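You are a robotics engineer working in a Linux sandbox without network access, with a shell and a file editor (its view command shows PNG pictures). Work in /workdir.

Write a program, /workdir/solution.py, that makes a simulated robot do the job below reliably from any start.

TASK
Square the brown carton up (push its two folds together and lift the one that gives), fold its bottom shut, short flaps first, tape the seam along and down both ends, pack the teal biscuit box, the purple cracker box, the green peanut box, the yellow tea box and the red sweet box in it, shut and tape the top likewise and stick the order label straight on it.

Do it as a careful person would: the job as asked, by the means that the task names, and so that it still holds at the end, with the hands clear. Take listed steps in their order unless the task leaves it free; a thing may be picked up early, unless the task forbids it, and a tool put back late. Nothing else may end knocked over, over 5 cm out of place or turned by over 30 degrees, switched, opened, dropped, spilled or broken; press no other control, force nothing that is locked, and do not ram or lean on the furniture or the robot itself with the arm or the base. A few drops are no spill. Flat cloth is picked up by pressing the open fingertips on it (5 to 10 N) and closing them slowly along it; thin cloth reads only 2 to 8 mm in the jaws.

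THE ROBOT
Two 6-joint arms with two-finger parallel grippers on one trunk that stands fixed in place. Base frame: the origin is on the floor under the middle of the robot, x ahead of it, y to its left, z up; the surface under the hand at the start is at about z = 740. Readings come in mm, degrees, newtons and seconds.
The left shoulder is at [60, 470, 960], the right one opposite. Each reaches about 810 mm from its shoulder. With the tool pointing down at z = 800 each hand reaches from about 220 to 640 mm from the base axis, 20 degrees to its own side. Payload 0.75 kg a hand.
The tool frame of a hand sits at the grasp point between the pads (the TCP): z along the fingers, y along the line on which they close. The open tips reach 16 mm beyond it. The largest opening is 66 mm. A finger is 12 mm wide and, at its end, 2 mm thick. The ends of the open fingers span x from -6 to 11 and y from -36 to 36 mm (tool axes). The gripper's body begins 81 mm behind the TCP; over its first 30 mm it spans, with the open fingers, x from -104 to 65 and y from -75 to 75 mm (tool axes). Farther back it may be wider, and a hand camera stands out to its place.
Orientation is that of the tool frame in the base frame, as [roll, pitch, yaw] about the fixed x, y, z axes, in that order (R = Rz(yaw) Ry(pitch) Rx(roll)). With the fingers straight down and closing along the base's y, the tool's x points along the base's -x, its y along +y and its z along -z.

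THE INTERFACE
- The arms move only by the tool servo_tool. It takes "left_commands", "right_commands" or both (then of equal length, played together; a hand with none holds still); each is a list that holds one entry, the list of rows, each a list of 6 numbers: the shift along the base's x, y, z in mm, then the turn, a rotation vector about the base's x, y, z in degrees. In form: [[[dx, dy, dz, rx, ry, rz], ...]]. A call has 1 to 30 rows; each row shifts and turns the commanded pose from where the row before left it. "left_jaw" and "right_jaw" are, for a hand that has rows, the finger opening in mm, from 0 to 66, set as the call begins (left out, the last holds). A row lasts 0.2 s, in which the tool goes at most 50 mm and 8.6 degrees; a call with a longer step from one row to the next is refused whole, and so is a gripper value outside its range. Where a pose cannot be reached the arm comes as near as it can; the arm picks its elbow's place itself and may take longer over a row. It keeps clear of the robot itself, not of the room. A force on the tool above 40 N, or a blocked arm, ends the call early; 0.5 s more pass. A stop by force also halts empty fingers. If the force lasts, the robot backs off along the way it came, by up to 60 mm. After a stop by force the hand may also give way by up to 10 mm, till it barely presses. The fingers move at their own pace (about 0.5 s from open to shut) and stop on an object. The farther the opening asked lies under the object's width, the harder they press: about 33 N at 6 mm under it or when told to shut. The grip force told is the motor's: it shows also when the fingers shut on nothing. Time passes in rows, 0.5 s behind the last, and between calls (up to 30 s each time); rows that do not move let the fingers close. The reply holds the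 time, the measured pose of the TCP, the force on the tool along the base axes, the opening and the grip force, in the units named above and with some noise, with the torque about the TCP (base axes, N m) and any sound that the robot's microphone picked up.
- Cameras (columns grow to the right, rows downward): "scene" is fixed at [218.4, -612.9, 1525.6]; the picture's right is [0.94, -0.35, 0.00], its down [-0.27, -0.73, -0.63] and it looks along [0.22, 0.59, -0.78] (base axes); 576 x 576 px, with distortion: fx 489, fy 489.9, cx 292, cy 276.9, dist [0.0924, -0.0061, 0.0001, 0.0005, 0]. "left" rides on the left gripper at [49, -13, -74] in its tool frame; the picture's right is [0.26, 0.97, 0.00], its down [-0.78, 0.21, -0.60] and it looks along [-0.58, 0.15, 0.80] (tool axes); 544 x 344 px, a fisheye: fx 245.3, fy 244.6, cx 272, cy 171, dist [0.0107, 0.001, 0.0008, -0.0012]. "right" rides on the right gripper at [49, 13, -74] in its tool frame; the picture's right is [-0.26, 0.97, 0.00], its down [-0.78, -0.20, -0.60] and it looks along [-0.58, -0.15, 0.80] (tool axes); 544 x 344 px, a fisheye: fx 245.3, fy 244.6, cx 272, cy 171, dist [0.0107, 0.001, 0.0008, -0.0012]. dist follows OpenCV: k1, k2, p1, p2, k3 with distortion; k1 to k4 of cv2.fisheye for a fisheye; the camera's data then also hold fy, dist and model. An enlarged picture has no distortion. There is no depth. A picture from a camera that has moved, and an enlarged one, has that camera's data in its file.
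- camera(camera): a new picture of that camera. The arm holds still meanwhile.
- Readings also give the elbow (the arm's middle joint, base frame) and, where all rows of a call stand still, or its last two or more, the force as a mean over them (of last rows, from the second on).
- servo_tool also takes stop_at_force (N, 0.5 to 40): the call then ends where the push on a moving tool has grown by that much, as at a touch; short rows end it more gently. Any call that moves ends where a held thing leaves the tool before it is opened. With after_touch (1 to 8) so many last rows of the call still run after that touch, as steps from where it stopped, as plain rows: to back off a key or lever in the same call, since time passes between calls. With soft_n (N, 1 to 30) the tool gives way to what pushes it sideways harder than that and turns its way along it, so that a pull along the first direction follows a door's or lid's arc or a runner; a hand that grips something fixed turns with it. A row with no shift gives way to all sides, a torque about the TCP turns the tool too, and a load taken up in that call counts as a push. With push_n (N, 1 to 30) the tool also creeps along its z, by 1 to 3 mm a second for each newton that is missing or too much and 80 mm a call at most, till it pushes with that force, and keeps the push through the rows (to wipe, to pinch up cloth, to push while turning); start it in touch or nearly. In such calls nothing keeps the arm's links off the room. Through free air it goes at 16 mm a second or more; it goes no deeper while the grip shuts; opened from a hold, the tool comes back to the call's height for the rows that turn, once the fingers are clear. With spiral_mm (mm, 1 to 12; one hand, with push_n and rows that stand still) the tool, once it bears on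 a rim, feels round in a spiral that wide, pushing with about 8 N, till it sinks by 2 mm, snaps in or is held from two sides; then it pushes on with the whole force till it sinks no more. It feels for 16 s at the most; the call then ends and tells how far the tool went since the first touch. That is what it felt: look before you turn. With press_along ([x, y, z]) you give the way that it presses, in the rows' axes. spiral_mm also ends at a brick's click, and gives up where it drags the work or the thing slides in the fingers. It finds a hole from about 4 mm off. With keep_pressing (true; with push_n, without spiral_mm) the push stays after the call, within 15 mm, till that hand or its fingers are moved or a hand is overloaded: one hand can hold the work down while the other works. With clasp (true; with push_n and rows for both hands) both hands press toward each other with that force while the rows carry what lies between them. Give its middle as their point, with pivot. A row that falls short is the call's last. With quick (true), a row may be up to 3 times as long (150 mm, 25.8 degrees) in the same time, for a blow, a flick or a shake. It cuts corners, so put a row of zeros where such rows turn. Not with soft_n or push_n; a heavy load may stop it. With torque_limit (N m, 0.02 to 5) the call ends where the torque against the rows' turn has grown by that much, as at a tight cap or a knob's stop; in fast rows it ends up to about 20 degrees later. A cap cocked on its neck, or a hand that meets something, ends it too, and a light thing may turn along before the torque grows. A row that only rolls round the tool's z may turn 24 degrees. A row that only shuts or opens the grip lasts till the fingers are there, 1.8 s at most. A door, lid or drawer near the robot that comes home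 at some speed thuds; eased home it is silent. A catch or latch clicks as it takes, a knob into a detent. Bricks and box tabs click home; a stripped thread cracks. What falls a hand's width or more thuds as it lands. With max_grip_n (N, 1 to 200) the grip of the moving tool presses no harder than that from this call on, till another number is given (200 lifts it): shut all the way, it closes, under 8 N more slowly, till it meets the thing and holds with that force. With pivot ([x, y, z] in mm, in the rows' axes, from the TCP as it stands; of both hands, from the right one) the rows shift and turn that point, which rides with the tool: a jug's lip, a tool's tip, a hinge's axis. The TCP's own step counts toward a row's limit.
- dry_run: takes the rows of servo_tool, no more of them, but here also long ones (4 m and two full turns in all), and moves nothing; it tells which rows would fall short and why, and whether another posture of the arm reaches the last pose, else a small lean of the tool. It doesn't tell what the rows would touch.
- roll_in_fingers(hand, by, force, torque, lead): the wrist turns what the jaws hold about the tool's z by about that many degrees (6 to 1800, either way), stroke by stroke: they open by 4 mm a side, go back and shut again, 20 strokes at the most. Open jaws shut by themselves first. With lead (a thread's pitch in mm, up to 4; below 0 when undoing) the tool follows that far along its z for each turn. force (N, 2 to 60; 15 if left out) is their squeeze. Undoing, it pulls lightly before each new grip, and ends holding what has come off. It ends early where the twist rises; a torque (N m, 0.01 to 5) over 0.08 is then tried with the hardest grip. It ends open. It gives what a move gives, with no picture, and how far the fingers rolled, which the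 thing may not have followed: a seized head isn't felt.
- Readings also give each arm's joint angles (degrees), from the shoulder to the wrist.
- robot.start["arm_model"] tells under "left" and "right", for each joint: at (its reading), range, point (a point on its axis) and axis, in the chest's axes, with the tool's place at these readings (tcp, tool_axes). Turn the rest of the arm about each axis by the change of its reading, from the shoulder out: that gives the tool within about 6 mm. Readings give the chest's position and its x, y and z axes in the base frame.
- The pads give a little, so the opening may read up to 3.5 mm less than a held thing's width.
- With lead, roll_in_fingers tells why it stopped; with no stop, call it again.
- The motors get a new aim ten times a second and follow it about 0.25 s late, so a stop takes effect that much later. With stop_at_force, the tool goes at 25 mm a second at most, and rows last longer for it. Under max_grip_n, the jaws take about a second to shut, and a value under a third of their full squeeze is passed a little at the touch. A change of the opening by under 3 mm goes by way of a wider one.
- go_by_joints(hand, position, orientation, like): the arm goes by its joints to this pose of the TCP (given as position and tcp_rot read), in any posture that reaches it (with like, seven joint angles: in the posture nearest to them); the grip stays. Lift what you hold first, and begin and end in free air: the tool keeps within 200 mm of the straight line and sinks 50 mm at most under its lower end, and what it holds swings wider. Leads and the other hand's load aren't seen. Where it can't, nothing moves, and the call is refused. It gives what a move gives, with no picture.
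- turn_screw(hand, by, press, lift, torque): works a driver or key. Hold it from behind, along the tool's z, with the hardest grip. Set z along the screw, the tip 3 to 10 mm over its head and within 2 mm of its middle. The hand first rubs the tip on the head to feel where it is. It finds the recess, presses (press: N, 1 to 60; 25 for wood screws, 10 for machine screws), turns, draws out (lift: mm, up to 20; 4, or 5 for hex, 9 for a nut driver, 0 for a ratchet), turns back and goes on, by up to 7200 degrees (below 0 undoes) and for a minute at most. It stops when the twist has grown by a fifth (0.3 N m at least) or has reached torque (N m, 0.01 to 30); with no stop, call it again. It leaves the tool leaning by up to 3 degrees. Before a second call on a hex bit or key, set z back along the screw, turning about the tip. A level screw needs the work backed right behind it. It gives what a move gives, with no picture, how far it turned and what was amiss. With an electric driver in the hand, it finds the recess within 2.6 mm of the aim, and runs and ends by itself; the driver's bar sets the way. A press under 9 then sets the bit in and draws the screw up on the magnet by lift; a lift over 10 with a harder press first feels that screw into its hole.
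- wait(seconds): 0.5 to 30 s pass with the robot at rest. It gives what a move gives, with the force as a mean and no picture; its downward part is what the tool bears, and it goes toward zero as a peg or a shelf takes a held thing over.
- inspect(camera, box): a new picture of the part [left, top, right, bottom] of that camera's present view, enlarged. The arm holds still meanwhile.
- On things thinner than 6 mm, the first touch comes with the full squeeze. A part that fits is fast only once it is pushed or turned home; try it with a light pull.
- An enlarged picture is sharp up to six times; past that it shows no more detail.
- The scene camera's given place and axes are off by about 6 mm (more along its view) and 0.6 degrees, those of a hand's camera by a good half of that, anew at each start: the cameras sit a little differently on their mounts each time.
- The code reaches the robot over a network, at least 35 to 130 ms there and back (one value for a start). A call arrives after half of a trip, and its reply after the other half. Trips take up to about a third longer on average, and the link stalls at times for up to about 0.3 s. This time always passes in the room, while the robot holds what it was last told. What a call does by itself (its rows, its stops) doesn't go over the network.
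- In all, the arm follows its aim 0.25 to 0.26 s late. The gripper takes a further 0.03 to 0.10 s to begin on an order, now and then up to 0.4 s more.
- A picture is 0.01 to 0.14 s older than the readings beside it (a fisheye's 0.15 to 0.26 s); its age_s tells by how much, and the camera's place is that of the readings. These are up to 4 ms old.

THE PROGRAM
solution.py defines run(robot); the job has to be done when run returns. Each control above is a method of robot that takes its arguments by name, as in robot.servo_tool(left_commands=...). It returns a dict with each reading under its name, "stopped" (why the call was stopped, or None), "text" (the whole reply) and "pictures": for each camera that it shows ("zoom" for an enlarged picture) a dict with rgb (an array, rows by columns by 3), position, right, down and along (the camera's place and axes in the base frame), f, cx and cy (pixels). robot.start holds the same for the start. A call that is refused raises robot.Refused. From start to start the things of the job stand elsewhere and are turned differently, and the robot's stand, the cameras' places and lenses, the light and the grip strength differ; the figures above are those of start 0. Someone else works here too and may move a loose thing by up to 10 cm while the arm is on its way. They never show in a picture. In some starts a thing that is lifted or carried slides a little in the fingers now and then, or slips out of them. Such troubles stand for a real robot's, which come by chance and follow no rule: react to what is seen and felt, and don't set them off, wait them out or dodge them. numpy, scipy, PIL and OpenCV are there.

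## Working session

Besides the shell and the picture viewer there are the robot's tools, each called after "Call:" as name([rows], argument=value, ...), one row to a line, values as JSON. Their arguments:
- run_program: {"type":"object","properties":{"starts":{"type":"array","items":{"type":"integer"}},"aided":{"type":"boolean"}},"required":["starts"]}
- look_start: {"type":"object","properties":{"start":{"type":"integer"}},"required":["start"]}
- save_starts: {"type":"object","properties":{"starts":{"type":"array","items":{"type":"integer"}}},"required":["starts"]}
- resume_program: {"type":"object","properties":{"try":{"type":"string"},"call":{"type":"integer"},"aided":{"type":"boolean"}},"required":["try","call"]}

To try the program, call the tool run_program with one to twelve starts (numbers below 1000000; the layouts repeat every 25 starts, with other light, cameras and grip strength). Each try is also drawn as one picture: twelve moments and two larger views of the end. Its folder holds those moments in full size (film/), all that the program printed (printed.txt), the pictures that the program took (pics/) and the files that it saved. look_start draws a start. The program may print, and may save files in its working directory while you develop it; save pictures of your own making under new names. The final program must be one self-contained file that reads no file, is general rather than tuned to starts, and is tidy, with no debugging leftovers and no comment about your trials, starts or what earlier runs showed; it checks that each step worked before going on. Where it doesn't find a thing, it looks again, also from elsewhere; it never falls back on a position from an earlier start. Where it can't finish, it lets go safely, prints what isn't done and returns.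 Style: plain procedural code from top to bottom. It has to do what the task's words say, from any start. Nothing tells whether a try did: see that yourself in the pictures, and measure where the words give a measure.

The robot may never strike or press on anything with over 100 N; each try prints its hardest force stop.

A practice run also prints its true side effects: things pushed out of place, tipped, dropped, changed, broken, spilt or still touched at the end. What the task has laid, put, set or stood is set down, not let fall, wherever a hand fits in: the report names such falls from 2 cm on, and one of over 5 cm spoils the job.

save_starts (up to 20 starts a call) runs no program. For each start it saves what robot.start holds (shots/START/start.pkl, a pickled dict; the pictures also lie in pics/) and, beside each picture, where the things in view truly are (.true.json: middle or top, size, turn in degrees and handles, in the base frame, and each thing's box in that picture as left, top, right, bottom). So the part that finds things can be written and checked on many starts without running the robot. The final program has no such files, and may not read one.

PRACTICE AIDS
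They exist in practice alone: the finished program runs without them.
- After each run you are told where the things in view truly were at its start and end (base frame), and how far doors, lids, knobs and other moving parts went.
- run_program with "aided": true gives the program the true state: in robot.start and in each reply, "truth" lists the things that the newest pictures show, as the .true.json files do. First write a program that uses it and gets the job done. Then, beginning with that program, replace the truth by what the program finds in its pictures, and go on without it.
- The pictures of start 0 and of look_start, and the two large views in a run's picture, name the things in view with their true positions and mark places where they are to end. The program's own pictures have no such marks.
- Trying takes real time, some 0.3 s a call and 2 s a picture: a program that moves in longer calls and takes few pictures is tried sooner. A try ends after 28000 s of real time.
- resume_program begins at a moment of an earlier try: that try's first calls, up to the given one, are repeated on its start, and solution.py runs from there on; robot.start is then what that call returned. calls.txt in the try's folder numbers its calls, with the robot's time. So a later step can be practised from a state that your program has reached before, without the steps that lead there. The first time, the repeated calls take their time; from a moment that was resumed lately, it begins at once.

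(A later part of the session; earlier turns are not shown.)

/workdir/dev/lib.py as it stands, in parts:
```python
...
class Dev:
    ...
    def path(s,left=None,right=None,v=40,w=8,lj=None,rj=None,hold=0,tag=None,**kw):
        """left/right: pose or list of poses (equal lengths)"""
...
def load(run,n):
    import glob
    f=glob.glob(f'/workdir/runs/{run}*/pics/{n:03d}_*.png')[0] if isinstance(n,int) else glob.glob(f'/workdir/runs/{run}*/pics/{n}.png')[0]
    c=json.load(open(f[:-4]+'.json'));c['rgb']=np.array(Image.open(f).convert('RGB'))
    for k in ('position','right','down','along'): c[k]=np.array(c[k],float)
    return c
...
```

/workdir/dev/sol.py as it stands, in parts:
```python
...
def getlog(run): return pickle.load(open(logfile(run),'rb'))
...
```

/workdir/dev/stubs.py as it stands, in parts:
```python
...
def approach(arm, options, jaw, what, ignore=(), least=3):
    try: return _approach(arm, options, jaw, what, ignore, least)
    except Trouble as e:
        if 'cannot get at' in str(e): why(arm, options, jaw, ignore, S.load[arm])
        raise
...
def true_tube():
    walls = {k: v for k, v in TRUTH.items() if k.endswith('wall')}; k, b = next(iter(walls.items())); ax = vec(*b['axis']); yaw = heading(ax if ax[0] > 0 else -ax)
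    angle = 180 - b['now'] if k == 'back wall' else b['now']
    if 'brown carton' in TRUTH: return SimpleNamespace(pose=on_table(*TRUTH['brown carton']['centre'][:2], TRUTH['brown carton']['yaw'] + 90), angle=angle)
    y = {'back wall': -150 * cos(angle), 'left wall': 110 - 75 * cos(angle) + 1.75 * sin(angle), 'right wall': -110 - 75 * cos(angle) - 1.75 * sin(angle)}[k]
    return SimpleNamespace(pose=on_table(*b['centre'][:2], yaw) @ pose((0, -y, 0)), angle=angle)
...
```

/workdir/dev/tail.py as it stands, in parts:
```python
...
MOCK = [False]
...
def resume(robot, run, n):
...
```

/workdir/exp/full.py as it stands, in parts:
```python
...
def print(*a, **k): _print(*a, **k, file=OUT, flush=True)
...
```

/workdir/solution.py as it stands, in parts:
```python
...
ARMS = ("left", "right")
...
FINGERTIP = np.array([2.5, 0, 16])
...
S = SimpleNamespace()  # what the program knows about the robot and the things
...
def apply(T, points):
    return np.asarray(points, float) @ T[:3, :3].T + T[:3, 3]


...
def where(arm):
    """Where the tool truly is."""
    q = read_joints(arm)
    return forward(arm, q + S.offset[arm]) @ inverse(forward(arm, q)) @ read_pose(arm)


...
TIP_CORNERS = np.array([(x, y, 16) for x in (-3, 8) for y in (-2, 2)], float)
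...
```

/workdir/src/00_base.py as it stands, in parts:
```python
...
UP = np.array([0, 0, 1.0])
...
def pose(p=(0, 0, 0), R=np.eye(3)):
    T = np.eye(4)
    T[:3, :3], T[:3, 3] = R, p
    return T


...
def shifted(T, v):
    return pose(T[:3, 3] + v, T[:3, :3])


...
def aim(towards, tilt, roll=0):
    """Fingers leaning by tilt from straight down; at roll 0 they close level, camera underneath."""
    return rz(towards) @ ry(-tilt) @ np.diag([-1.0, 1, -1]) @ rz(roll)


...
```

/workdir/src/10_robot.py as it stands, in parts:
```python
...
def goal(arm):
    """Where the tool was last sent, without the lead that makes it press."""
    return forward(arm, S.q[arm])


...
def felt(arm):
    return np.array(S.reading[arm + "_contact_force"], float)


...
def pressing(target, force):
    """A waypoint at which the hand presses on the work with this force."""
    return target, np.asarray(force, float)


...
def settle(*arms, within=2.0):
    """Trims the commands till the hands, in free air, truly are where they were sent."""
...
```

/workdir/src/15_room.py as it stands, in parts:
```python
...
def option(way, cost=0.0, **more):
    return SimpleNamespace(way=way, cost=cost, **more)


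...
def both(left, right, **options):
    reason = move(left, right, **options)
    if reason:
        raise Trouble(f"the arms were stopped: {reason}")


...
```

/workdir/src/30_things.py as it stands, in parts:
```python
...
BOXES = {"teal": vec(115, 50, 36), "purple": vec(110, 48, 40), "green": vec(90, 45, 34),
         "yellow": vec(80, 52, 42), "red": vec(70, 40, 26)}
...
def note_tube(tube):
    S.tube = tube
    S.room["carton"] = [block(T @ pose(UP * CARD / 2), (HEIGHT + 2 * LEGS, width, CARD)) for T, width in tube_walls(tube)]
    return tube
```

```bash
cd /workdir; cat dev/tail.py dev/stubs.py exp/full.py; cat tools/build.py
```

```text
# ======== dev tail
import atexit, pickle, glob, copy, sys
np.set_printoptions(precision=1, suppress=True, linewidth=200)
LOG = []
TRUTH = {}
MOCK = [False]
_call = call
def snapshot(): return copy.deepcopy({k: v for k, v in vars(S).items() if k not in ('robot', 'views', 'bundle')})
def note(r):
    if 'truth' in r:
        TRUTH.clear(); TRUTH.update({t['name'].replace('brown carton ', ''): t for t in r['truth']})
def call(name, **kw):
    r = _call(name, **kw); note(r); LOG.append((name, kw, r, snapshot()))
    if r.get('stopped'): print(f'  [{len(LOG)}] STOP', r['stopped'])
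    return r
def save_log():
    if not MOCK[0] and hasattr(S, 'robot'): pickle.dump((FIRST[0] or S.robot.start, LOG), open('log2.pkl', 'wb'))
FIRST = [None]
atexit.register(save_log)
def resume(robot, run, n):
    st, log = pickle.load(open(logfile(run), 'rb'))
    FIRST[0] = st; LOG[:] = log[:n]; vars(S).update(copy.deepcopy(log[n - 1][3])); S.robot = robot
    for e in LOG: note(e[2])
    vars(S).setdefault('load', dict.fromkeys(ARMS, EMPTY))
    if log[n - 1][2].get('stopped'):
        for a in ARMS:
            if a + '_commands' in log[n - 1][1]: restart_from_reading(a)
    if MOCK[0]: robot.sync(S, LOG)
def show(tag='', arms=ARMS, W=np.eye(4)):
    if MOCK[0]: return
    o = f"[{len(LOG)}] {tag}"
    for a in arms:
        T = where(a); Wi = inverse(W); p = apply(Wi, apply(T, FINGERTIP)); g = apply(Wi, apply(goal(a), FINGERTIP))
        o += f" |{a[0].upper()} {p.round().astype(int)} e{(p - g).round().astype(int)} r{norm(difference(goal(a), T)[3:]):.0f} F{(Wi[:3, :3] @ felt(a)).round().astype(int)} w{opening(a):.0f}"
    for l in S.reading['text'].split('\n'):
        if not l.startswith(('time_s', 'left_', 'right_', 'chest', 'left joints', 'right joints', 'stops so far', 'stopped')) and l.strip(): o += ' >>' + l[:160]
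    print(o)

def logfile(run, name='log2.pkl'): return (glob.glob(f'/workdir/runs/{run}/{name}') or sorted(glob.glob(f'/workdir/runs/{run}*/{name}')))[0]
def resume_old(robot, run, n):
    st, log = pickle.load(open(logfile(run, 'log.pkl'), 'rb'))
    vars(S).update(pickle.load(open(logfile('044_start2'), 'rb'))[1][-1][3]); S.robot = robot; FIRST[0] = st
    for name, kw, r, cmd in log[:n]:
        note(r)
        if 'left_position' in r: S.reading = r
    for a in ARMS: restart_from_reading(a)
    S.command = {a: log[n - 1][3][a].copy() for a in ARMS}
    LOG[:] = [(name, kw, r, snapshot()) for name, kw, r, cmd in log[:n]]
    if MOCK[0]: robot.sync(S, LOG)
KP = {'brown carton': (0, 0, -76.75), 'back wall': (0, 0, 76.75), 'left wall': (0, 111.75, 0), 'right wall': (0, -111.75, 0)}
for _e, _s in (('bottom', -1), ('top', 1)):
    KP.update({f'front {_e} flap': (_s * 55.5, 0, -76.75), f'back {_e} flap': (_s * 55.5, 0, 76.75), f'left {_e} flap': (_s * 51.5, 111.75, 0), f'right {_e} flap': (_s * 51.5, -111.75, 0)})
def carton_truth():
    """x: towards the top end, y: towards the left wall, z: towards the back wall"""
    a = np.array([KP[k] for k in TRUTH if k in KP], float); b = np.array([v['pivot'] if 'flap' in k else v['centre'] for k, v in TRUTH.items() if k in KP], float)
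    R = Rotation.align_vectors(b - b.mean(0), a - a.mean(0))[0].as_matrix()
    return pose(b.mean(0) - R @ a.mean(0), R)
def work(K):
    u = K[:3, 1] * vec(1, 1, 0); u = unit(u if u[1] > 0 else -u)
    return pose(vec(K[0, 3], K[1, 3], 740), rz(heading(u)))
def kshow():
    K = carton_truth()
    if not MOCK[0]:
        print(f'  K{len(LOG)}', K[:3, 3].round(), 'up', round(-K[2, 0], 2), 'h', round(heading(K[:3, 1])), ' '.join(f"{''.join(w[0] for w in k.split()) if 'wall' in k else k.split()[0][:2]+k.split()[1][0].upper()}={v['now']:.0f}" for k, v in sorted(TRUTH.items()) if 'now' in v and ('wall' in k and k[0] == 'b' or 'flap' in k and abs(v['now']) > 2.5)))
    return K
SCENE = []
def zoom(p, size=400):
    if not SCENE:
        st = FIRST[0] or S.robot.start; SCENE.append(as_view('scene', st['pictures']['scene']))
    v = SCENE[0]; v.pose = stepped(v.given, S.scene_error)
    uv = project(v, p); h = min(size / 2 * v.focal[0] / norm(np.asarray(p) - v.pose[:3, 3]), 287)
    u, w = np.clip(uv, h, 576 - h)
    return as_view('scene', call('inspect', camera='scene', box=[int(u - h), int(w - h), int(u + h), int(w + h)])['pictures']['zoom'])
_spell = spell_out
def spell_out(starts, paths, speed, turn):
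    rows = _spell(starts, paths, speed, turn)
    for a in rows if MOCK[0] and 'room' in vars(S) and not QUIET[0] else ():
        o = ''; other = ARMS[a == 'left']
        for name, blocks in {**S.room, **({} if other in rows else {other: arm_blocks(other, S.q[other], opening(other))})}.items():
            st = stacked(blocks); c = min(clearance(a, r[0], st, opening(a), S.load[a]) for r in rows[a])
            if c < 8 and not (name == 'carton' and c > -1.9 and c < 8 and any(norm(r[1]) for r in rows[a])): o += f' {name} {c:.0f}'
        if o: print(f'   call {len(LOG) + 1} {a}:{o}')
    return rows
QUIET = [False]
def gun_truth():
    t = TRUTH['red tape gun']; c = vec(*t['centre']); v = c - vec(*t['handles'][0]); y = where('right')[:3, 1]
    if 'grasp' in vars(S): y = y * np.sign(S.grasp[1, 1])
    x = unit(v - y * (v @ y))
    return pose(c, np.column_stack([x, y, np.cross(x, y)]))
def gshow():
    if MOCK[0] or 'red tape gun' not in TRUTH: return S.grasp
    G = inverse(gun_truth()) @ where('right'); print('  tool in gun', G[:3, 3], 'beta', round(heading((-G[2, 2], G[0, 2]))), {k: v for k, v in TRUTH['red tape gun'].items() if k in ('yaw', 'tilt')}); return G


# ======== truth stubs
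def mark(tag):
    if MOCK[0]: return
    W = S.carton.pose if 'carton' in vars(S) else np.eye(4)
    show(tag, [a for a in ARMS if norm(S.q[a] - PARK) > 1], W)
    if MARK: MARK[0](tag)
MARK = []
def refresh():
    if not MOCK[0]: call('inspect', camera='scene', box=[0, 0, 576, 576]) if False else None
def true_carton():
    K = carton_truth(); W = work(K); legs = LEGS if K[2, 0] < 0 else 0; end = 'bottom' if legs else 'top'; c = standing(W, legs)
    for k, v in TRUTH.items():
        if end + ' flap' in k:
            p = apply(inverse(W), v['pivot']); c.flaps[(LEFT_END if p[0] > 0 else RIGHT_END) if abs(p[0]) > abs(p[1]) else (NEAR if p[1] > 0 else FAR)] = v['now']
    return c
def find_carton():
    if MOCK[0]: return S.carton
    kshow(); return note_carton(true_carton())
def true_box(name):
    t = next((v for k, v in TRUTH.items() if k.startswith(name) and k.endswith('box')), None)
    return t and pose(t['centre'], rz(t['yaw']))
def find_box(name):
    T = None if MOCK[0] else true_box(name)
    return S.boxes[name] if T is None else note_box(name, T)
def bshow():
    if MOCK[0]: return
    W = true_carton().pose
    print('   boxes', ' '.join(f"{k.split()[0]} {apply(inverse(W), v['centre']).round().astype(int)} y{wrap(v['yaw'] - turn_of(W) - 90, 180):.0f} t{v['tilt']}" for k, v in TRUTH.items() if k.endswith('box') and norm(apply(inverse(W), v['centre'])[:2]) < 130))
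def stub_room(start):
    T = {}
    for f in glob.glob(f'/workdir/shots/{start % 25}/pics/*.true.json'):
        j = __import__('json').load(open(f)); T.update({t['name']: t for t in (j if isinstance(j, list) else j['things'])})
    S.room, S.boxes = furniture(), {}
    for k, t in T.items():
        if k.endswith('box'): note_box(k.split()[0], pose(t['centre'], rz(t['yaw'])))
    t = T['order label']; note_label(pose(t['centre'], rz(t['yaw'] + 90)))
    return T
def mock_width(arm):
    p = apply(goal(arm), FINGERTIP)
    for name, blocks in S.room.items():
        if (name in BOXES or name == 'gun') and distances(p[None], stacked(blocks)).min() < -3: return 22 if name == 'gun' else BOXES[name][1] - 2
    return 0
def find_gun():
    t = None if MOCK[0] else TRUTH.get('red tape gun')
    return S.gun if t is None else note_gun(pose(t['centre'], rz(t['yaw'])))
def why(arm, options, jaw, ignore=(), load=EMPTY, n=8):
    other = ARMS[arm == 'left']; room = {**S.room, other: arm_blocks(other, S.q[other], opening(other))}; out = []
    for k, o in enumerate(options):
        best = None
        for q in solutions(arm, o.way[0]):
            path = follow(arm, q, o.way)
            if path and (best is None or ease(path) > ease(best)): best = path
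        if best is None:
            out.append((-99, f'{k}: no path; reachable ' + ''.join('y' if solutions(arm, T) else 'n' for T in o.way))); continue
        P = np.array(best); c = {name: min(clearance(arm, q, stacked(b), jaw, load) for q in best) for name, b in room.items() if name not in ignore}
        out.append((ease(best), f"{k}: ease {ease(best):.0f} q {P.min(0).round().astype(int)}..{P.max(0).round().astype(int)} " + ' '.join(f'{a} {b:.0f}' for a, b in c.items() if b < 16)))
    for e, t in sorted(out, key=lambda x: -x[0])[:n]: print('   ', t)
_approach = approach
def approach(arm, options, jaw, what, ignore=(), least=3):
    try: return _approach(arm, options, jaw, what, ignore, least)
    except Trouble as e:
        if 'cannot get at' in str(e): why(arm, options, jaw, ignore, S.load[arm])
        raise
def find_label():
    t = None if MOCK[0] else TRUTH.get('order label')
    return S.label if t is None else note_label(pose(t['centre'], rz(t['yaw'] + 90)))
def lshow():
    t = None if MOCK[0] else TRUTH.get('order label')
    if t: print('     label', apply(inverse(S.carton.pose), t['centre']), 'yaw', round(wrap(t['yaw'] + 90 - turn_of(S.carton.pose))), t['tilt'], t['foot_top_z'])
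def true_tube():
    walls = {k: v for k, v in TRUTH.items() if k.endswith('wall')}; k, b = next(iter(walls.items())); ax = vec(*b['axis']); yaw = heading(ax if ax[0] > 0 else -ax)
    angle = 180 - b['now'] if k == 'back wall' else b['now']
    if 'brown carton' in TRUTH: return SimpleNamespace(pose=on_table(*TRUTH['brown carton']['centre'][:2], TRUTH['brown carton']['yaw'] + 90), angle=angle)
    y = {'back wall': -150 * cos(angle), 'left wall': 110 - 75 * cos(angle) + 1.75 * sin(angle), 'right wall': -110 - 75 * cos(angle) - 1.75 * sin(angle)}[k]
    return SimpleNamespace(pose=on_table(*b['centre'][:2], yaw) @ pose((0, -y, 0)), angle=angle)
def find_tube():
    return S.tube if MOCK[0] else note_tube(true_tube())
def layout_room(n):
    d = pickle.load(open('/workdir/dev/layouts.pkl', 'rb'))[n % 25]
    S.room, S.boxes = furniture(), {}
    for k, T in d['boxes'].items(): note_box(k, T)
    note_label(d['L']); S.gun_home = note_gun(d['G']); note_neighbours(d['G']); note_tube(SimpleNamespace(pose=d['F'], angle=2))
    S.leftmost = max(T[1, 3] for T in S.boxes.values()) + 10
    return d
def idle(n):
    S.offset, S.mount, S.trim, S.slack = ({arm: np.zeros(6) for arm in ARMS} for _ in range(4)); S.scene_error = np.zeros(6)
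    S.load = dict.fromkeys(ARMS, EMPTY); S.q = {a: PARK.copy() for a in ARMS}; S.reading = {a + '_gripper_width': 66 for a in ARMS}
    return layout_room(n)
import traceback, time
ALL = {}
OUT = open('/tmp/mock_marks.txt' if 'G' in globals() or __import__('os').getcwd() == '/tmp' else 'marks.txt', 'w')
_print = print
def print(*a, **k): _print(*a, **k, file=OUT, flush=True)
_note = note
def note(r):
    _note(r); ALL.update(TRUTH)
def which_start():
    D = pickle.load(open('/workdir/dev/layouts.pkl', 'rb'))
    if MOCK[0]: return int(sys.argv[1]) % 25
    return min(D, key=lambda n: sum(norm(D[n]['boxes'][k.split()[0]][:3, 3] - t['centre']) for k, t in ALL.items() if k.endswith('box')))
def find_everything():
    n = which_start(); layout_room(n); S.layout = n
    if MOCK[0]: return
    views = survey(S.label[1, 3] + 145); b = calibrate(views)
    _print('layout', n, 'inliers', np.bincount(b.view[b.errors < 1.2]))
    print(*S.offset.values(), *S.mount.values(), S.scene_error)
    S.scene = look('scene')
    for k in BOXES: find_box(k)
    find_label(); S.gun_home = find_gun(); note_neighbours(S.gun)
_find_box, _find_gun, _find_label, _find_tube, _find_carton = find_box, find_gun, find_label, find_tube, find_carton
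def tagged(tag):
    if not MOCK[0]: LOG[-1][3]['tag'] = tag
def find_box(name):
    if not MOCK[0]: views_of(S.boxes[name][:3, 3], 260); tagged(name)
    return _find_box(name)
def find_gun():
    if not MOCK[0]: views_of(S.gun[:3, 3], 400); tagged('gun')
    return _find_gun()
def find_label():
    if not MOCK[0]: views_of(S.label[:3, 3], 240); tagged('label')
    return _find_label()
def find_tube():
    if not MOCK[0]: views_of(apply(S.tube.pose, (0, -60, 40)), 540); tagged('tube')
    t = _find_tube(); print('tube', t.pose[:2, 3], round(turn_of(t.pose)), t.angle); return t
def find_carton():
    if not MOCK[0]: views_of(apply(S.carton.pose, (0, 0, S.carton.legs + 80)), 440); tagged('carton')
    return _find_carton()
def cb(tag):
    if 'back wall' in TRUTH and 'carton' not in vars(S): print('     wall', 180 - TRUTH['back wall']['now'], TRUTH['back wall']['centre'])
    if tag in ('released',): bshow()
MARK.append(cb)
def logged(name):
    f = globals()[name]
    def g(*a, **k):
        print(f'== {name} {[x for x in a if isinstance(x, (str, int))]} call {len(LOG)} t {S.reading["time_s"]}')
        STAGE[0] = name
        r = f(*a, **k)
        if MOCK[0] and name == 'square_up': note_tube(SimpleNamespace(pose=S.tube.pose @ pose((0, 10 - GIVE[0], 0)), angle=90))
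        if MOCK[0] and name == 'shove_tube': note_tube(SimpleNamespace(pose=S.tube.pose @ pose((0, 33, 0), rz(4)), angle=2))
        if name.endswith('place'): print('   ->', r[:2, 3], round(turn_of(r)))
        return r
    globals()[name] = g
STAGE, GIVE = [''], [0]
_lfo = left_fold_options
def left_fold_options(tube, give, middle): GIVE[0] = give; return _lfo(tube, give, middle)
for name in ('square_up shove_tube stand_up best_place fold_short_flap fold_long_flap hold_flaps fetch_gun tape_seam put_gun_back turn_over slide_carton '
             'pack_box pick_box put_box drag_nearer fetch_label stick_label').split(): logged(name)
def guarded(f, *a):
    try: f(*a); _print('done', S.reading['time_s'], 'cpu', round(time.process_time()))
    except Exception as e:
        traceback.print_exc(file=OUT); _print('FAILED in', STAGE[0], 'call', len(LOG), 't', S.reading['time_s'], repr(e))
    if not MOCK[0]: close_up(apply(S.carton.pose if 'carton' in vars(S) else S.tube.pose, (0, 0, 90)), 480)
_run = run
def run(robot):
    if not MOCK[0]: note(robot.start)
    guarded(_run, robot)
"""build.py [exp file]: solution.py = src/* (+ dev tail + experiment)"""
import sys,glob
src=''.join(open(f).read() for f in sorted(glob.glob('/workdir/src/*.py')))
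if len(sys.argv)>1: src+=open('/workdir/dev/tail.py').read()+open('/workdir/dev/stubs.py').read()+'\n\n'+open(sys.argv[1]).read()
open('/workdir/solution.py','w').write(src)
```

```bash
cd /workdir; cat > /tmp/a.py <<'E'
import sys; sys.path.insert(0,'dev')
from sol import *
st,log=getlog('069_start2')
for i in range(44,72):
    n,kw,r,s=log[i]
    if 'left_position' not in r: continue
    t={x['name']:x for x in r.get('truth',[])}
    c=t.get('brown carton'); w=[(k[13:],v['now'],v['centre']) for k,v in t.items() if k.endswith('wall')]
    print(i+1,n,np.round(r['left_position']),np.round(r['right_position']),np.round(r['left_contact_force']),np.round(r['right_contact_force']), c and (c['centre'],c['yaw'],c['tilt']), w[:1])
E
timeout 100 python3 /tmp/a.py; cat dev/sol.py
```

```text
45 servo_tool [439. 179. 773.] [ 430. -226.  776.] [-0.  0.  4.] [-8. -4.  2.] ([434.0, 50.0, 742.0], -90.0, 0) [('right wall', 2.0, [434.0, -135.0, 744.0])]
46 servo_tool [442. 180. 773.] [ 430. -225.  777.] [-6.  4.  2.] [-7. -3.  2.] ([434.0, 50.0, 742.0], -90.0, 0) [('right wall', 2.0, [434.0, -135.0, 744.0])]
47 servo_tool [441. 181. 754.] [ 432. -225.  759.] [-6.  5. 17.] [-4. -4. 17.] ([434.0, 50.0, 742.0], -90.0, 0) [('right wall', 2.0, [434.0, -135.0, 744.0])]
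49 servo_tool [445. 181. 753.] [ 428. -205.  758.] [-6. 24. 10.] [ -8. -21.   9.] ([438.0, 64.0, 742.0], -92.0, 0) [('left wall', 2.0, [439.0, 99.0, 749.0])]
50 servo_tool [446. 181. 754.] [ 427. -204.  769.] [-5. 22.  9.] [ -1. -19.  -8.] ([438.0, 64.0, 745.0], -92.0, 1) [('left wall', 2.0, [439.0, 99.0, 751.0])]
51 servo_tool [446. 181. 753.] [ 431. -204.  789.] [-8. 26.  9.] [  1. -18.  -6.] ([440.0, 63.0, 751.0], -92.0, 4) [('left wall', 2.0, [441.0, 99.0, 755.0])]
52 servo_tool [444. 181. 812.] [ 431. -226.  829.] [ 1. -1. -7.] [ 0.  1. -7.] ([440.0, 62.0, 742.0], -92.0, 0) [('left wall', 2.0, [441.0, 97.0, 748.0])]
53 servo_tool [444. 182. 813.] [ 432. -226.  831.] [ 8. -7. -5.] [ 2. -0. -6.] ([437.0, 37.0, 742.0], -91.0, 0) [('right wall', 2.0, [433.0, -148.0, 744.0])]
54 servo_tool [444. 182. 813.] [ 430. -239.  828.] [ 9. -6. -5.] [ 9.  5. -3.] ([437.0, 37.0, 742.0], -91.0, 0) [('right wall', 2.0, [433.0, -148.0, 744.0])]
55 servo_tool [448. 168. 824.] [ 430. -239.  828.] [-8.  6.  1.] [ 8.  6. -3.] ([437.0, 37.0, 742.0], -91.0, 0) [('right wall', 2.0, [433.0, -148.0, 744.0])]
56 servo_tool [445. 166. 773.] [ 431. -238.  778.] [1. 0. 3.] [0. 1. 4.] ([437.0, 37.0, 742.0], -91.0, 0) [('right wall', 2.0, [433.0, -148.0, 744.0])]
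57 servo_tool [445. 166. 772.] [ 428. -238.  777.] [0. 1. 4.] [ 9.  4. -5.] ([437.0, 37.0, 742.0], -91.0, 0) [('right wall', 2.0, [433.0, -148.0, 744.0])]
58 servo_tool [441. 168. 754.] [ 423. -239.  758.] [-8.  6. 21.] [-5. -5. 17.] ([437.0, 37.0, 742.0], -91.0, 0) [('right wall', 2.0, [433.0, -148.0, 744.0])]
60 servo_tool [445. 168. 753.] [ 425. -218.  758.] [-6. 16. 14.] [ -8. -14.   6.] ([440.0, 50.0, 742.0], -92.0, 0) [('left wall', 2.0, [442.0, 85.0, 749.0])]
61 servo_tool [446. 167. 753.] [ 425. -218.  771.] [-5. 14. 13.] [ 2. -8. -7.] ([441.0, 50.0, 745.0], -92.0, 2) [('left wall', 2.0, [443.0, 85.0, 751.0])]
62 servo_tool [446. 167. 753.] [ 428. -217.  790.] [-4. 15. 13.] [  0. -10.  -6.] ([442.0, 50.0, 751.0], -92.0, 5) [('left wall', 2.0, [443.0, 85.0, 754.0])]
63 servo_tool [448. 167. 813.] [ 428. -240.  827.] [ 2. -1. -7.] [ 0. -0. -6.] ([441.0, 48.0, 742.0], -93.0, 0) [('left wall', 2.0, [443.0, 84.0, 748.0])]
64 servo_tool [448. 167. 814.] [ 422. -226.  828.] [ 2. -2. -7.] [ 4.  1. -4.] ([441.0, 48.0, 742.0], -93.0, 0) [('left wall', 2.0, [443.0, 84.0, 748.0])]
65 servo_tool [461. 177. 821.] [ 422. -225.  829.] [ 8. -4. -6.] [ 4.  2. -4.] ([441.0, 48.0, 742.0], -93.0, 0) [('right wall', 2.0, [433.0, -137.0, 744.0])]
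66 servo_tool [458. 179. 768.] [ 418. -228.  776.] [-2.  2.  3.] [3. 1. 3.] ([441.0, 48.0, 742.0], -93.0, 0) [('right wall', 2.0, [433.0, -137.0, 744.0])]
67 servo_tool [460. 174. 770.] [ 422. -229.  774.] [-7.  4.  3.] [-6. -4.  3.] ([441.0, 48.0, 742.0], -93.0, 0) [('right wall', 2.0, [433.0, -137.0, 744.0])]
68 servo_tool [457. 176. 767.] [ 424. -226.  777.] [ 8. -4. -7.] [-1.  0. -6.] ([441.0, 48.0, 742.0], -93.0, 0) [('right wall', 2.0, [433.0, -137.0, 744.0])]
69 servo_tool [458. 178. 769.] [ 425. -226.  777.] [ 8. -4. -7.] [ 0. -1. -4.] ([441.0, 48.0, 742.0], -93.0, 0) [('right wall', 2.0, [433.0, -137.0, 744.0])]
70 servo_tool [455. 181. 749.] [ 424. -225.  758.] [-13.   9.  22.] [-9. -6. 13.] ([441.0, 48.0, 742.0], -93.0, 0) [('right wall', 2.0, [433.0, -137.0, 744.0])]
71 servo_tool [461. 180. 748.] [ 421. -205.  758.] [-4. 21. 10.] [ -9. -21.   8.] ([446.0, 63.0, 742.0], -95.0, 0) [('right wall', 2.0, [431.0, -122.0, 744.0])]
72 servo_tool [461. 180. 748.] [ 423. -204.  771.] [-5. 20. 10.] [ -1. -16.  -8.] ([447.0, 63.0, 746.0], -94.0, 2) [('right wall', 2.0, [433.0, -122.0, 754.0])]
"""from sol import * : the program's functions for offline work"""
import glob as _g
for _f in sorted(_g.glob('/workdir/src/*.py'))+['/workdir/dev/tail.py','/workdir/dev/stubs.py']: exec(compile(open(_f).read(),_f,'exec'))
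MOCK[0]=True
from PIL import Image
import json,time
def put(ims,cols=1,name='/workdir/view/m.png',scale=1):
    h=max(i.shape[0] for i in ims);w=max(i.shape[1] for i in ims);R=(len(ims)+cols-1)//cols
    M=np.zeros((h*R,w*cols,3),np.uint8)
    for k,i in enumerate(ims):
        if i.ndim==2: i=np.dstack([i]*3)
        M[k//cols*h:k//cols*h+i.shape[0],k%cols*w:k%cols*w+i.shape[1]]=i
    if scale!=1: M=cv2.resize(M,None,fx=scale,fy=scale,interpolation=cv2.INTER_AREA)
    Image.fromarray(M).save(name)
def getlog(run): return pickle.load(open(logfile(run),'rb'))
def logviews(log,final=None):
    """views of all pictures in a log; final = state whose calibration to use"""
    V=[]
    for n,(name,kw,r,st) in enumerate(log):
        if name in('camera','inspect'):
            vars(S).update(copy.deepcopy(st))
            if final: vars(S).update({k:copy.deepcopy(final[k]) for k in('offset','mount','scene_error')})
            v=as_view(kw['camera'],r['pictures'][kw['camera'] if name=='camera' else 'zoom']);v.n=n+1;v.truth=r.get('truth');v.state=st;V.append(v)
    return V
```

View /workdir/runs/069_start2/film.png

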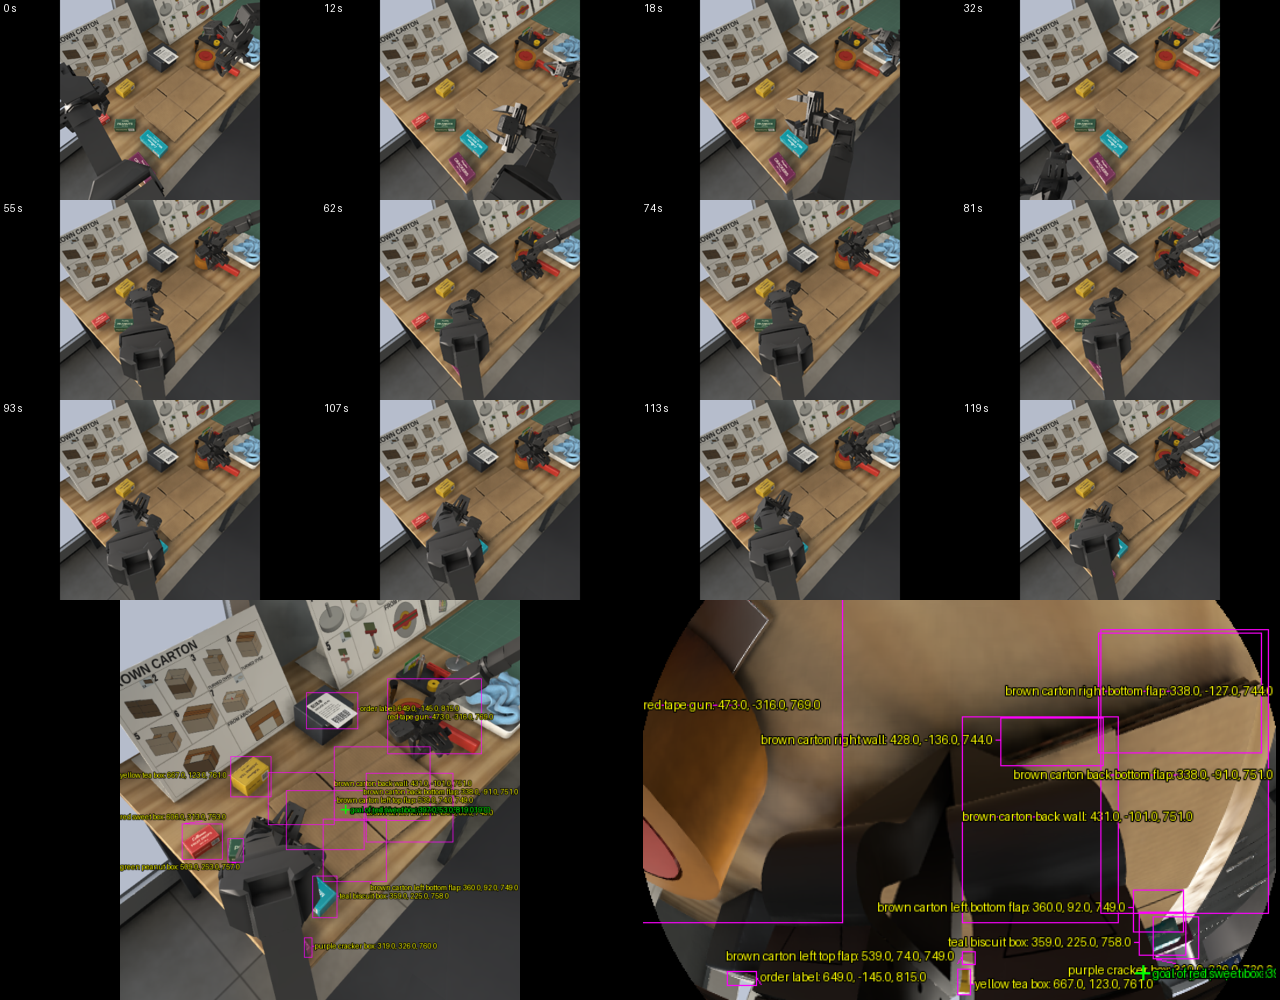

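```bash
cd /workdir; cat > /tmp/a.py <<'E'
import sys; sys.path.insert(0,'dev')
from sol import *
st,log=getlog('069_start2')
seen={}
for n,kw,r,s in log[:47]:
    for x in r.get('truth',[]):
        if 'carton' in x['name']: seen[x['name']]=x
for k,v in seen.items():
    if 'top' not in k: print({a:b for a,b in v.items() if a!='box'})
E
timeout 100 python3 /tmp/a.py; grep -n "def push" -A14 dev/lib.py; ls runs/010_start2/pics runs/006_start2/pics runs/009_start2/pics | head -40
```

```text
{'name': 'brown carton', 'centre': [434.0, 50.0, 742.0], 'size': [220.0, 111.0, 4.0], 'yaw': -90.0, 'tilt': 0, 'foot_top_z': [740.0, 743.0]}
{'name': 'brown carton inside', 'top': [384.0, 50.0, 818.0], 'size': [208.0, 138.0], 'yaw': -90.0}
{'name': 'brown carton back bottom flap', 'centre': [340.0, -100.0, 751.0], 'handles': [[310.0, -136.0, 751.0]], 'moves': 'turns', 'axis': [0.0, -1.0, 0.0], 'pivot': [378.0, -100.0, 751.0], 'now': 0.0, 'shut_open': [90.0, 0.0]}
{'name': 'brown carton front bottom flap', 'centre': [340.0, 50.0, 742.0], 'handles': [[310.0, 86.0, 742.0]], 'moves': 'turns', 'axis': [0.0, 1.0, 0.0], 'pivot': [378.0, 50.0, 742.0], 'now': 0.0, 'shut_open': [90.0, 0.0]}
{'name': 'brown carton back wall', 'centre': [434.0, -100.0, 751.0], 'moves': 'turns', 'axis': [-1.0, 0.0, 0.0], 'pivot': [434.0, -210.0, 749.0], 'now': 178.0, 'shut_open': [90.0, 0.0]}
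{'name': 'brown carton left bottom flap', 'centre': [344.0, 85.0, 748.0], 'handles': [[314.0, 61.0, 749.0]], 'moves': 'turns', 'axis': [0.0, -1.0, 0.03], 'pivot': [382.0, 85.0, 748.0], 'now': 0.0, 'shut_open': [90.0, 0.0]}
{'name': 'brown carton left wall', 'centre': [434.0, 85.0, 748.0], 'moves': 'turns', 'axis': [-1.0, 0.0, 0.0], 'pivot': [434.0, 10.0, 749.0], 'now': 2.0, 'shut_open': [90.0, 0.0]}
{'name': 'brown carton right wall', 'centre': [434.0, -135.0, 744.0], 'moves': 'turns', 'axis': [-1.0, 0.0, 0.0], 'pivot': [434.0, -60.0, 743.0], 'now': 2.0, 'shut_open': [90.0, 0.0]}
{'name': 'brown carton right bottom flap', 'centre': [344.0, -135.0, 744.0], 'handles': [[314.0, -111.0, 744.0]], 'moves': 'turns', 'axis': [0.0, 1.0, -0.03], 'pivot': [382.0, -135.0, 744.0], 'now': -0.0, 'shut_open': [90.0, 0.0]}
211:def push(arm,T,F,M=(0,0,0)):
212-    """command that makes the tool at T press with force F (N) on the world"""
213-    q=ik(arm,T)
214-    dq=np.degrees(jac(arm,q).T@np.r_[F,M]/KJ)
215-    return fk(arm,q+dq)
216-def wall(d):
217-    t=d.truth
218-    for k in ('left wall','right wall'):
219-        if k in t: return t[k]['now']
220-    return 180-t['back wall']['now']
221-import atexit
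222-_init=Dev.__init__
223-def _init2(s,*a,**k):
224-    _init(s,*a,**k);atexit.register(s.save)
225-Dev.__init__=_init2
runs/006_start2/pics:
000_left.json
000_left.png
000_right.json
000_right.png
000_scene.json
000_scene.png
002_scene.json
002_scene.png
009_zoom.json
009_zoom.png
010_zoom.json
010_zoom.png
020_zoom.json
020_zoom.png

runs/009_start2/pics:
021_zoom.json
021_zoom.png
022_zoom.json
022_zoom.png

runs/010_start2/pics:
027_zoom.json
027_zoom.png
028_zoom.json
028_zoom.png
```

```bash
cd /workdir; for r in 007 008 011 012 013 014 021 028; do echo "-- $r"; sed -n '/^def run/,$p' runs/${r}_start2/solution.py | head -8 | cut -c1-200; done; cat > /tmp/a.py <<'E'
import sys; sys.path.insert(0,'dev')
from sol import *
st,log=getlog('069_start2'); vars(S).update(log[48][3]); print(S.offset)
def rep(r):
    S.reading=r; o=''
    for a in ARMS:
        T=where(a); sg=-1 if a=='left' else 1
        c=apply(T,TIP_CORNERS); z=T[:3,2]
        o+=f" {a[0]} tip {apply(T,FINGERTIP).round(1)} z_axis tiltY {np.degrees(np.arctan2(sg*z[1],-z[2])):.1f} tiltX {np.degrees(np.arctan2(z[0],-z[2])):.1f} xaxis {T[:3,0].round(2).tolist()} low {c[:,2].min():.1f}"
    print(o)
for i in (48,49,50,59,60,70,71): rep(log[i][2])
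st,log=pickle.load(open('runs/010_start2/log.pkl','rb'))
for i in (13,14,15,16,17): rep(log[i][2])
E
timeout 100 python3 /tmp/a.py
```

```text
-- 007
def run(robot):
    d=resume(robot,'006',17)
    RL=aim(-60,20);RR=aim(70,15)
    for th in (3,6,10,15,20,30,40):
        t=np.radians(th); r=150-18
        d.path(left=tip(A(434,148,742),RL),right=tip(A(434,-60-r*np.cos(t),742+r*np.sin(t)),RR),v=5,hold=1,tag=f'th{th}');d.carton()
        if th in (10,20,40): d.zoom(A(434,-25,760),500)
    d.save()
-- 008
def run(robot):
    d=resume(robot,'006',14)
    RL=aim(-60,20);RR=aim(70,15)
    for f,h in ((5,0),(10,0),(15,0),(20,0),(20,20),(25,20),(30,20),(34,20)):
        d.path(left=push('left',tip(A(436,161,742),RL),A(0,-f,0)),right=push('right',tip(A(436,-211,742+h),RR),A(0,f,0)),v=8,hold=1,tag=f'f{f}');d.carton()
        if d.r['stopped']: break
    d.zoom(A(434,-25,760),500);d.zoom(A(434,-210,760),150)
    d.save()
-- 011
def run(robot):
    d=resume(robot,'010',20)
    RL=aim(-60,12);RR=aim(70,10)
    def arc(th,r=146): t=np.radians(th);return A(432,-57-r*np.cos(t),742+r*np.sin(t))
    for th,f in ((28,10),(35,6),(45,4)):
        d.path(left=push('left',tip(A(436,163,742),RL),A(0,-f,-6)),right=push('right',tip(arc(th),aim(70,10+(th-24)*0.6)),A(0,f,0)),v=8,hold=1,tag=f'th{th}');d.carton()
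    d.zoom(A(434,-25,800),500)
    d.path(left=tip(A(420,230,860),RL),tag='away');d.carton()
-- 012
def run(robot):
    d=resume(robot,'010',20)
    def C(th,yA,r=146): t=np.radians(th);return A(432,yA-220-r*np.cos(t),742+r*np.sin(t))
    for th,f,yA,tl,tr in ((28,10,163,12,12),(35,6,160,15,16),(45,3,135,25,22),(55,2,112,33,30),(65,1,90,40,35),(75,1,70,45,40),(85,0,50,45,45)):
        r=146-(th-28)*0.2
        d.path(left=push('left',tip(A(436,yA,743),aim(-60,tl)),A(0,-f,-6 if f>5 else 0)),right=push('right',tip(C(th,yA,r),aim(70,tr)),A(0,f,0)),v=8,hold=1,tag=f'th{th}');d.carton()
    d.zoom(A(434,-25,800),500);d.carton()
    d.save()
-- 013
def run(robot):
    d=resume(robot,'006',1)
    W=40
    def hook(p,tilt):
        R=aim(90,tilt,-90); s=-np.sign(R[1,1]); return pose(p-R@A(2.5,s*W/2,16),R)
    print(ik('right',hook(A(434,-220,742),20)))
    RL=aim(-60,12)
    d.path(left=tip(A(436,174,770),RL),right=hook(A(436,-222,770),20),rj=W,tag='above');d.pic()
-- 014
def run(robot):
    d=resume(robot,'010',20)
    def C(th,yA,r=146): t=np.radians(th);return A(432,yA-220-r*np.cos(t),742+r*np.sin(t))
    for th,f,yA,tl,tr in ((28,10,163,12,10),(35,6,160,15,8),(45,4,135,25,5),(55,3,112,33,0),(65,3,90,40,0),(75,3,70,45,0),(85,2,50,45,0),(95,2,50,45,0)):
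        d.path(left=push('left',tip(A(436,yA,743),aim(-60,tl)),A(0,-f,-6 if f>5 else 0)),right=push('right',tip(C(th,yA)+A(0,0,-(th-28)*.15),aim(70,tr)),A(0,f,0)),v=8,hold=1);d.carton()
    d.zoom(A(434,-25,800),500);d.carton();d.save()
    for th in (80,65,50,35):
        d.path(right=tip(C(th,50,155)+A(0,0,-12),aim(70,0)),v=8);d.carton()
-- 021
def run(robot):
    d=resume(robot,'010',20)
    def C(th,yB,r=150): t=np.radians(th);return A(434,yB-r*np.cos(t),745+r*np.sin(t))
    def at(c,R,back=12): return pose(c-R@A(-8,0,16-back),R)
    for th,f,tl,tr in ((30,10,12,5),(40,7,20,0),(50,5,28,-8),(60,4,35,-16),(70,4,40,-22),(82,3,40,-25)):
        yB=-205+150*np.cos(np.radians(th));yA=yB+220
        d.path(left=push('left',tip(A(436,yA+5,742),aim(-75,tl)),A(0,-f,-4)),right=push('right',at(C(th,yB),aim(80,tr)),A(0,f,-f*th/60)),v=8,hold=1,tag=th if th in(60,82) else None);d.carton();d.save(
        if wall(d)<th-17: d.zoom(A(434,-25,800),500);return
-- 028
def run(robot):
    d=resume(robot,'021',28)
    def C(th,yB,r=152): t=np.radians(th);return A(436,yB-r*np.cos(t),745+r*np.sin(t))
    def at(c,R,back=12): return pose(c-R@A(-8,0,16-back),R)
    d.path(left=[tip(A(400,130,800),aim(-60,40)),tip(A(350,330,950),aim(-60,20))]);d.carton()
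    for th,yB,tx in ((100,-175,0),(112,-180,8),(124,-185,16),(135,-190,20),(142,-195,20)):
        d.path(right=push('right',at(C(th,yB),ry(-tx)@aim(85,-27)),A(0,1,-10)),v=12,w=3,hold=1,tag=th if th>130 else None);d.carton()
        if wall(d)<th-25: d.zoom(A(434,-25,800),500);return
{'left': array([-1.1,  0.2, -0.5,  4.3, -1.5, -1.3]), 'right': array([ 0.3,  0.3, -0.4, -2. ,  0.1, -1.5])}
 l tip [453.4 175.5 739.7] z_axis tiltY 11.8 tiltX 3.5 xaxis [-0.27, 0.94, -0.21] low 738.5 r tip [ 429.7 -205.4  740.8] z_axis tiltY 9.5 tiltX 2.4 xaxis [-0.24, -0.96, -0.17] low 739.8
 l tip [454.2 175.3 740. ] z_axis tiltY 11.9 tiltX 3.6 xaxis [-0.27, 0.94, -0.21] low 738.8 r tip [ 429.  -205.2  751.1] z_axis tiltY 9.5 tiltX 2.2 xaxis [-0.24, -0.95, -0.17] low 750.1
 l tip [454.9 175.  739.9] z_axis tiltY 12.0 tiltX 3.7 xaxis [-0.27, 0.94, -0.22] low 738.7 r tip [ 432.9 -204.6  770.9] z_axis tiltY 9.4 tiltX 2.6 xaxis [-0.25, -0.95, -0.17] low 770.0
 l tip [453.4 161.5 739.9] z_axis tiltY 11.8 tiltX 2.9 xaxis [-0.24, 0.95, -0.21] low 738.7 r tip [ 426.5 -219.2  740.8] z_axis tiltY 9.5 tiltX 2.6 xaxis [-0.26, -0.95, -0.17] low 739.9
 l tip [454.  161.1 739.9] z_axis tiltY 11.9 tiltX 3.0 xaxis [-0.24, 0.95, -0.21] low 738.8 r tip [ 427.2 -219.1  753.6] z_axis tiltY 9.5 tiltX 2.6 xaxis [-0.27, -0.95, -0.17] low 752.7
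 l tip [469.6 171.1 739. ] z_axis tiltY 29.8 tiltX 7.4 xaxis [0.98, 0.21, 0.0] low 737.9 r tip [ 423.  -205.3  740.8] z_axis tiltY 9.4 tiltX 2.7 xaxis [-0.29, -0.94, -0.17] low 739.9
 l tip [469.6 171.1 739. ] z_axis tiltY 29.7 tiltX 7.3 xaxis [0.98, 0.21, 0.0] low 737.9 r tip [ 425.4 -205.2  753.1] z_axis tiltY 9.4 tiltX 3.2 xaxis [-0.29, -0.94, -0.17] low 752.1
 l tip [442.9 168.4 740.4] z_axis tiltY 13.1 tiltX 5.9 xaxis [-0.55, 0.8, -0.24] low 738.9 r tip [ 428.1 -212.7  740.6] z_axis tiltY 8.5 tiltX 1.8 xaxis [-0.27, -0.95, -0.15] low 739.8
 l tip [443.3 168.4 740.1] z_axis tiltY 12.9 tiltX 6.0 xaxis [-0.55, 0.8, -0.24] low 738.7 r tip [ 428.3 -212.8  740.5] z_axis tiltY 8.5 tiltX 1.8 xaxis [-0.27, -0.95, -0.15] low 739.7
 l tip [444.2 166.5 740. ] z_axis tiltY 13.4 tiltX 6.3 xaxis [-0.55, 0.8, -0.25] low 738.6 r tip [ 425.  -214.9  743. ] z_axis tiltY 7.9 tiltX 0.7 xaxis [-0.28, -0.95, -0.13] low 742.2
 l tip [444.3 166.3 740. ] z_axis tiltY 13.4 tiltX 6.3 xaxis [-0.55, 0.8, -0.25] low 738.6 r tip [ 426.2 -213.9  754.6] z_axis tiltY 8.1 tiltX 1.1 xaxis [-0.28, -0.95, -0.14] low 753.7
 l tip [443.5 165.  740.1] z_axis tiltY 13.5 tiltX 6.2 xaxis [-0.55, 0.8, -0.25] low 738.7 r tip [ 427.  -212.3  771.9] z_axis tiltY 8.2 tiltX 1.4 xaxis [-0.28, -0.95, -0.14] low 771.1
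```

```bash
cd /workdir; cat > exp/sq3.py <<'E'
def lowest(T): return apply(T, TIP_CORNERS)[:, 2].min()
def fold_pose(tube, side, along, towards, tilt, roll, h, gap):
    R = aim(towards, tilt, roll); c = TIP_CORNERS @ R.T
    y = 110 + gap - c[:, 1].min() if side == 'left' else -260 - gap - c[:, 1].max()
    return tube.pose @ pose((along, y, h - c[:, 2].min()), R)
def trial(l, r, F, down, home):
    tube = S.tube if MOCK[0] else note_tube(true_tube()); across = tube.pose[:3, 1]
    off = 0 if MOCK[0] else np.clip(home - tube.pose[1, 3], -10, 10)
    P = lambda side, h, gap: fold_pose(tube, side, 0, *(l if side == 'left' else r)[:3], h, gap)
    both(P('left', 25, 12), P('right', 25, 12), speed=20, jaws=dict(left=0, right=0))
    both(pressing(P('left', 0, 12), -UP * 4), pressing(P('right', 0, 12), -UP * 4), speed=8, hold=1)
    z = {a: lowest(where(a)) - 740 for a in ARMS}
    both(P('left', z['left'] + l[3] + 1, 10), P('right', z['right'] + r[3] + 1, 10), speed=8); settle(*ARMS, within=0.8)
    L, R = P('left', z['left'] + l[3], -off), P('right', z['right'] + r[3], off)
    dl, dr = -UP * down * (l[3] == 0), -UP * 2 * (r[3] == 0)
    both([pressing(L, dl / 3), pressing(L, dl - across * F)], [pressing(R, dr), pressing(R, dr + across * F)], speed=5, hold=2)
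    o = f'{l} {r} F{F} d{down}: h ' + ' '.join(f'{lowest(where(a)) - 740 - z[a]:.1f}' for a in ARMS) + f" gap {(apply(where('left'), FINGERTIP) - apply(where('right'), FINGERTIP)) @ across:.1f}"
    for up in (14, 28):
        both(pressing(L, dl - across * F), pressing(shifted(R, UP * up), across * F), speed=7, hold=3)
        if not MOCK[0]:
            a = true_tube().angle; o += f" | {a} z{lowest(where('right')) - 740 - z['right']:.0f} f{felt('left') @ across:.0f},{felt('right') @ across:.0f}"
            if a > 5: break
    print(o)
    both([pressing(L, dl - across * F), pressing(L, dl / 3), shifted(L, across * 10 + UP * 4), shifted(L, across * 12 + UP * 25)], [pressing(R, across * F), R, shifted(R, -across * 10 + UP * 2), shifted(R, -across * 12 + UP * 25)], speed=10)
TRIALS = [((-60, 12, 0, 0), (70, 10, 0, 0), 15, 10), ((-75, 20, 0, 0), (75, 10, 0, 0), 15, 8), ((-75, 20, 0, 0), (75, 22, 0, 6), 15, 8), ((-75, 20, 0, 0), (75, -5, 0, 0), 15, 8),
          ((-75, 12, 0, 2), (75, 10, 0, 6), 15, 8), ((-75, 28, 0, 0), (75, 22, 0, 4), 15, 8), ((-75, 12, 0, 0), (75, 22, 0, 0), 15, 8), ((-75, -5, 0, 0), (75, 22, 0, 6), 15, 8),
          ((-75, 20, 0, 2), (75, 22, 0, 8), 15, 8), ((-75, 12, 0, 0), (75, 10, 0, 0), 18, 12), ((-50, 20, 0, 0), (60, 15, 0, 0), 15, 10), ((-75, 12, 0, 4), (75, 10, 0, 2), 15, 8)]
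def run(robot):
    resume(robot, '067_start2', 41)
    tube = S.tube
    for arm, t in (('right', (75, 10, 0)), ('left', (-60, 12, 0))):
        approach(arm, [option([fold_pose(tube, arm, 0, *t, h, 12) for h in (70, 25)])], 0, arm, ['carton', 'table', 'gun', *BOXES], least=-30)
    for t in TRIALS:
        try: trial(*t, 50)
        except Trouble as e:
            print(t, e); both(shifted(goal('left'), (0, 12, 30)), shifted(goal('right'), (0, -12, 30)))
E
python3 tools/build.py exp/sq3.py && timeout 300 python3 tools/mock2.py 2 | tail -20 | cut -c1-200
```

```text
   call 117 right: table 0
   call 118 left: table 0
   call 118 right: table 0
   call 119 left: table 0
(-50, 20, 0, 0) (60, 15, 0, 0) F15 d10: h 0.0 0.0 gap 380.8
   call 120 left: table 0 teal 4
   call 120 right: table 0
   call 122 left: table 0 teal 6
   call 122 right: table 0
   call 123 left: table 0 teal 6
   call 123 right: table 0
   call 124 left: table 4
   call 124 right: table 2
   call 125 left: table 4
   call 125 right: table 2
   call 126 left: table 4
(-75, 12, 0, 4) (75, 10, 0, 2) F15 d8: h 4.0 2.0 gap 381.5
   call 127 left: table 4
   call 127 right: table 2
mock ok, time 149 calls 127
```

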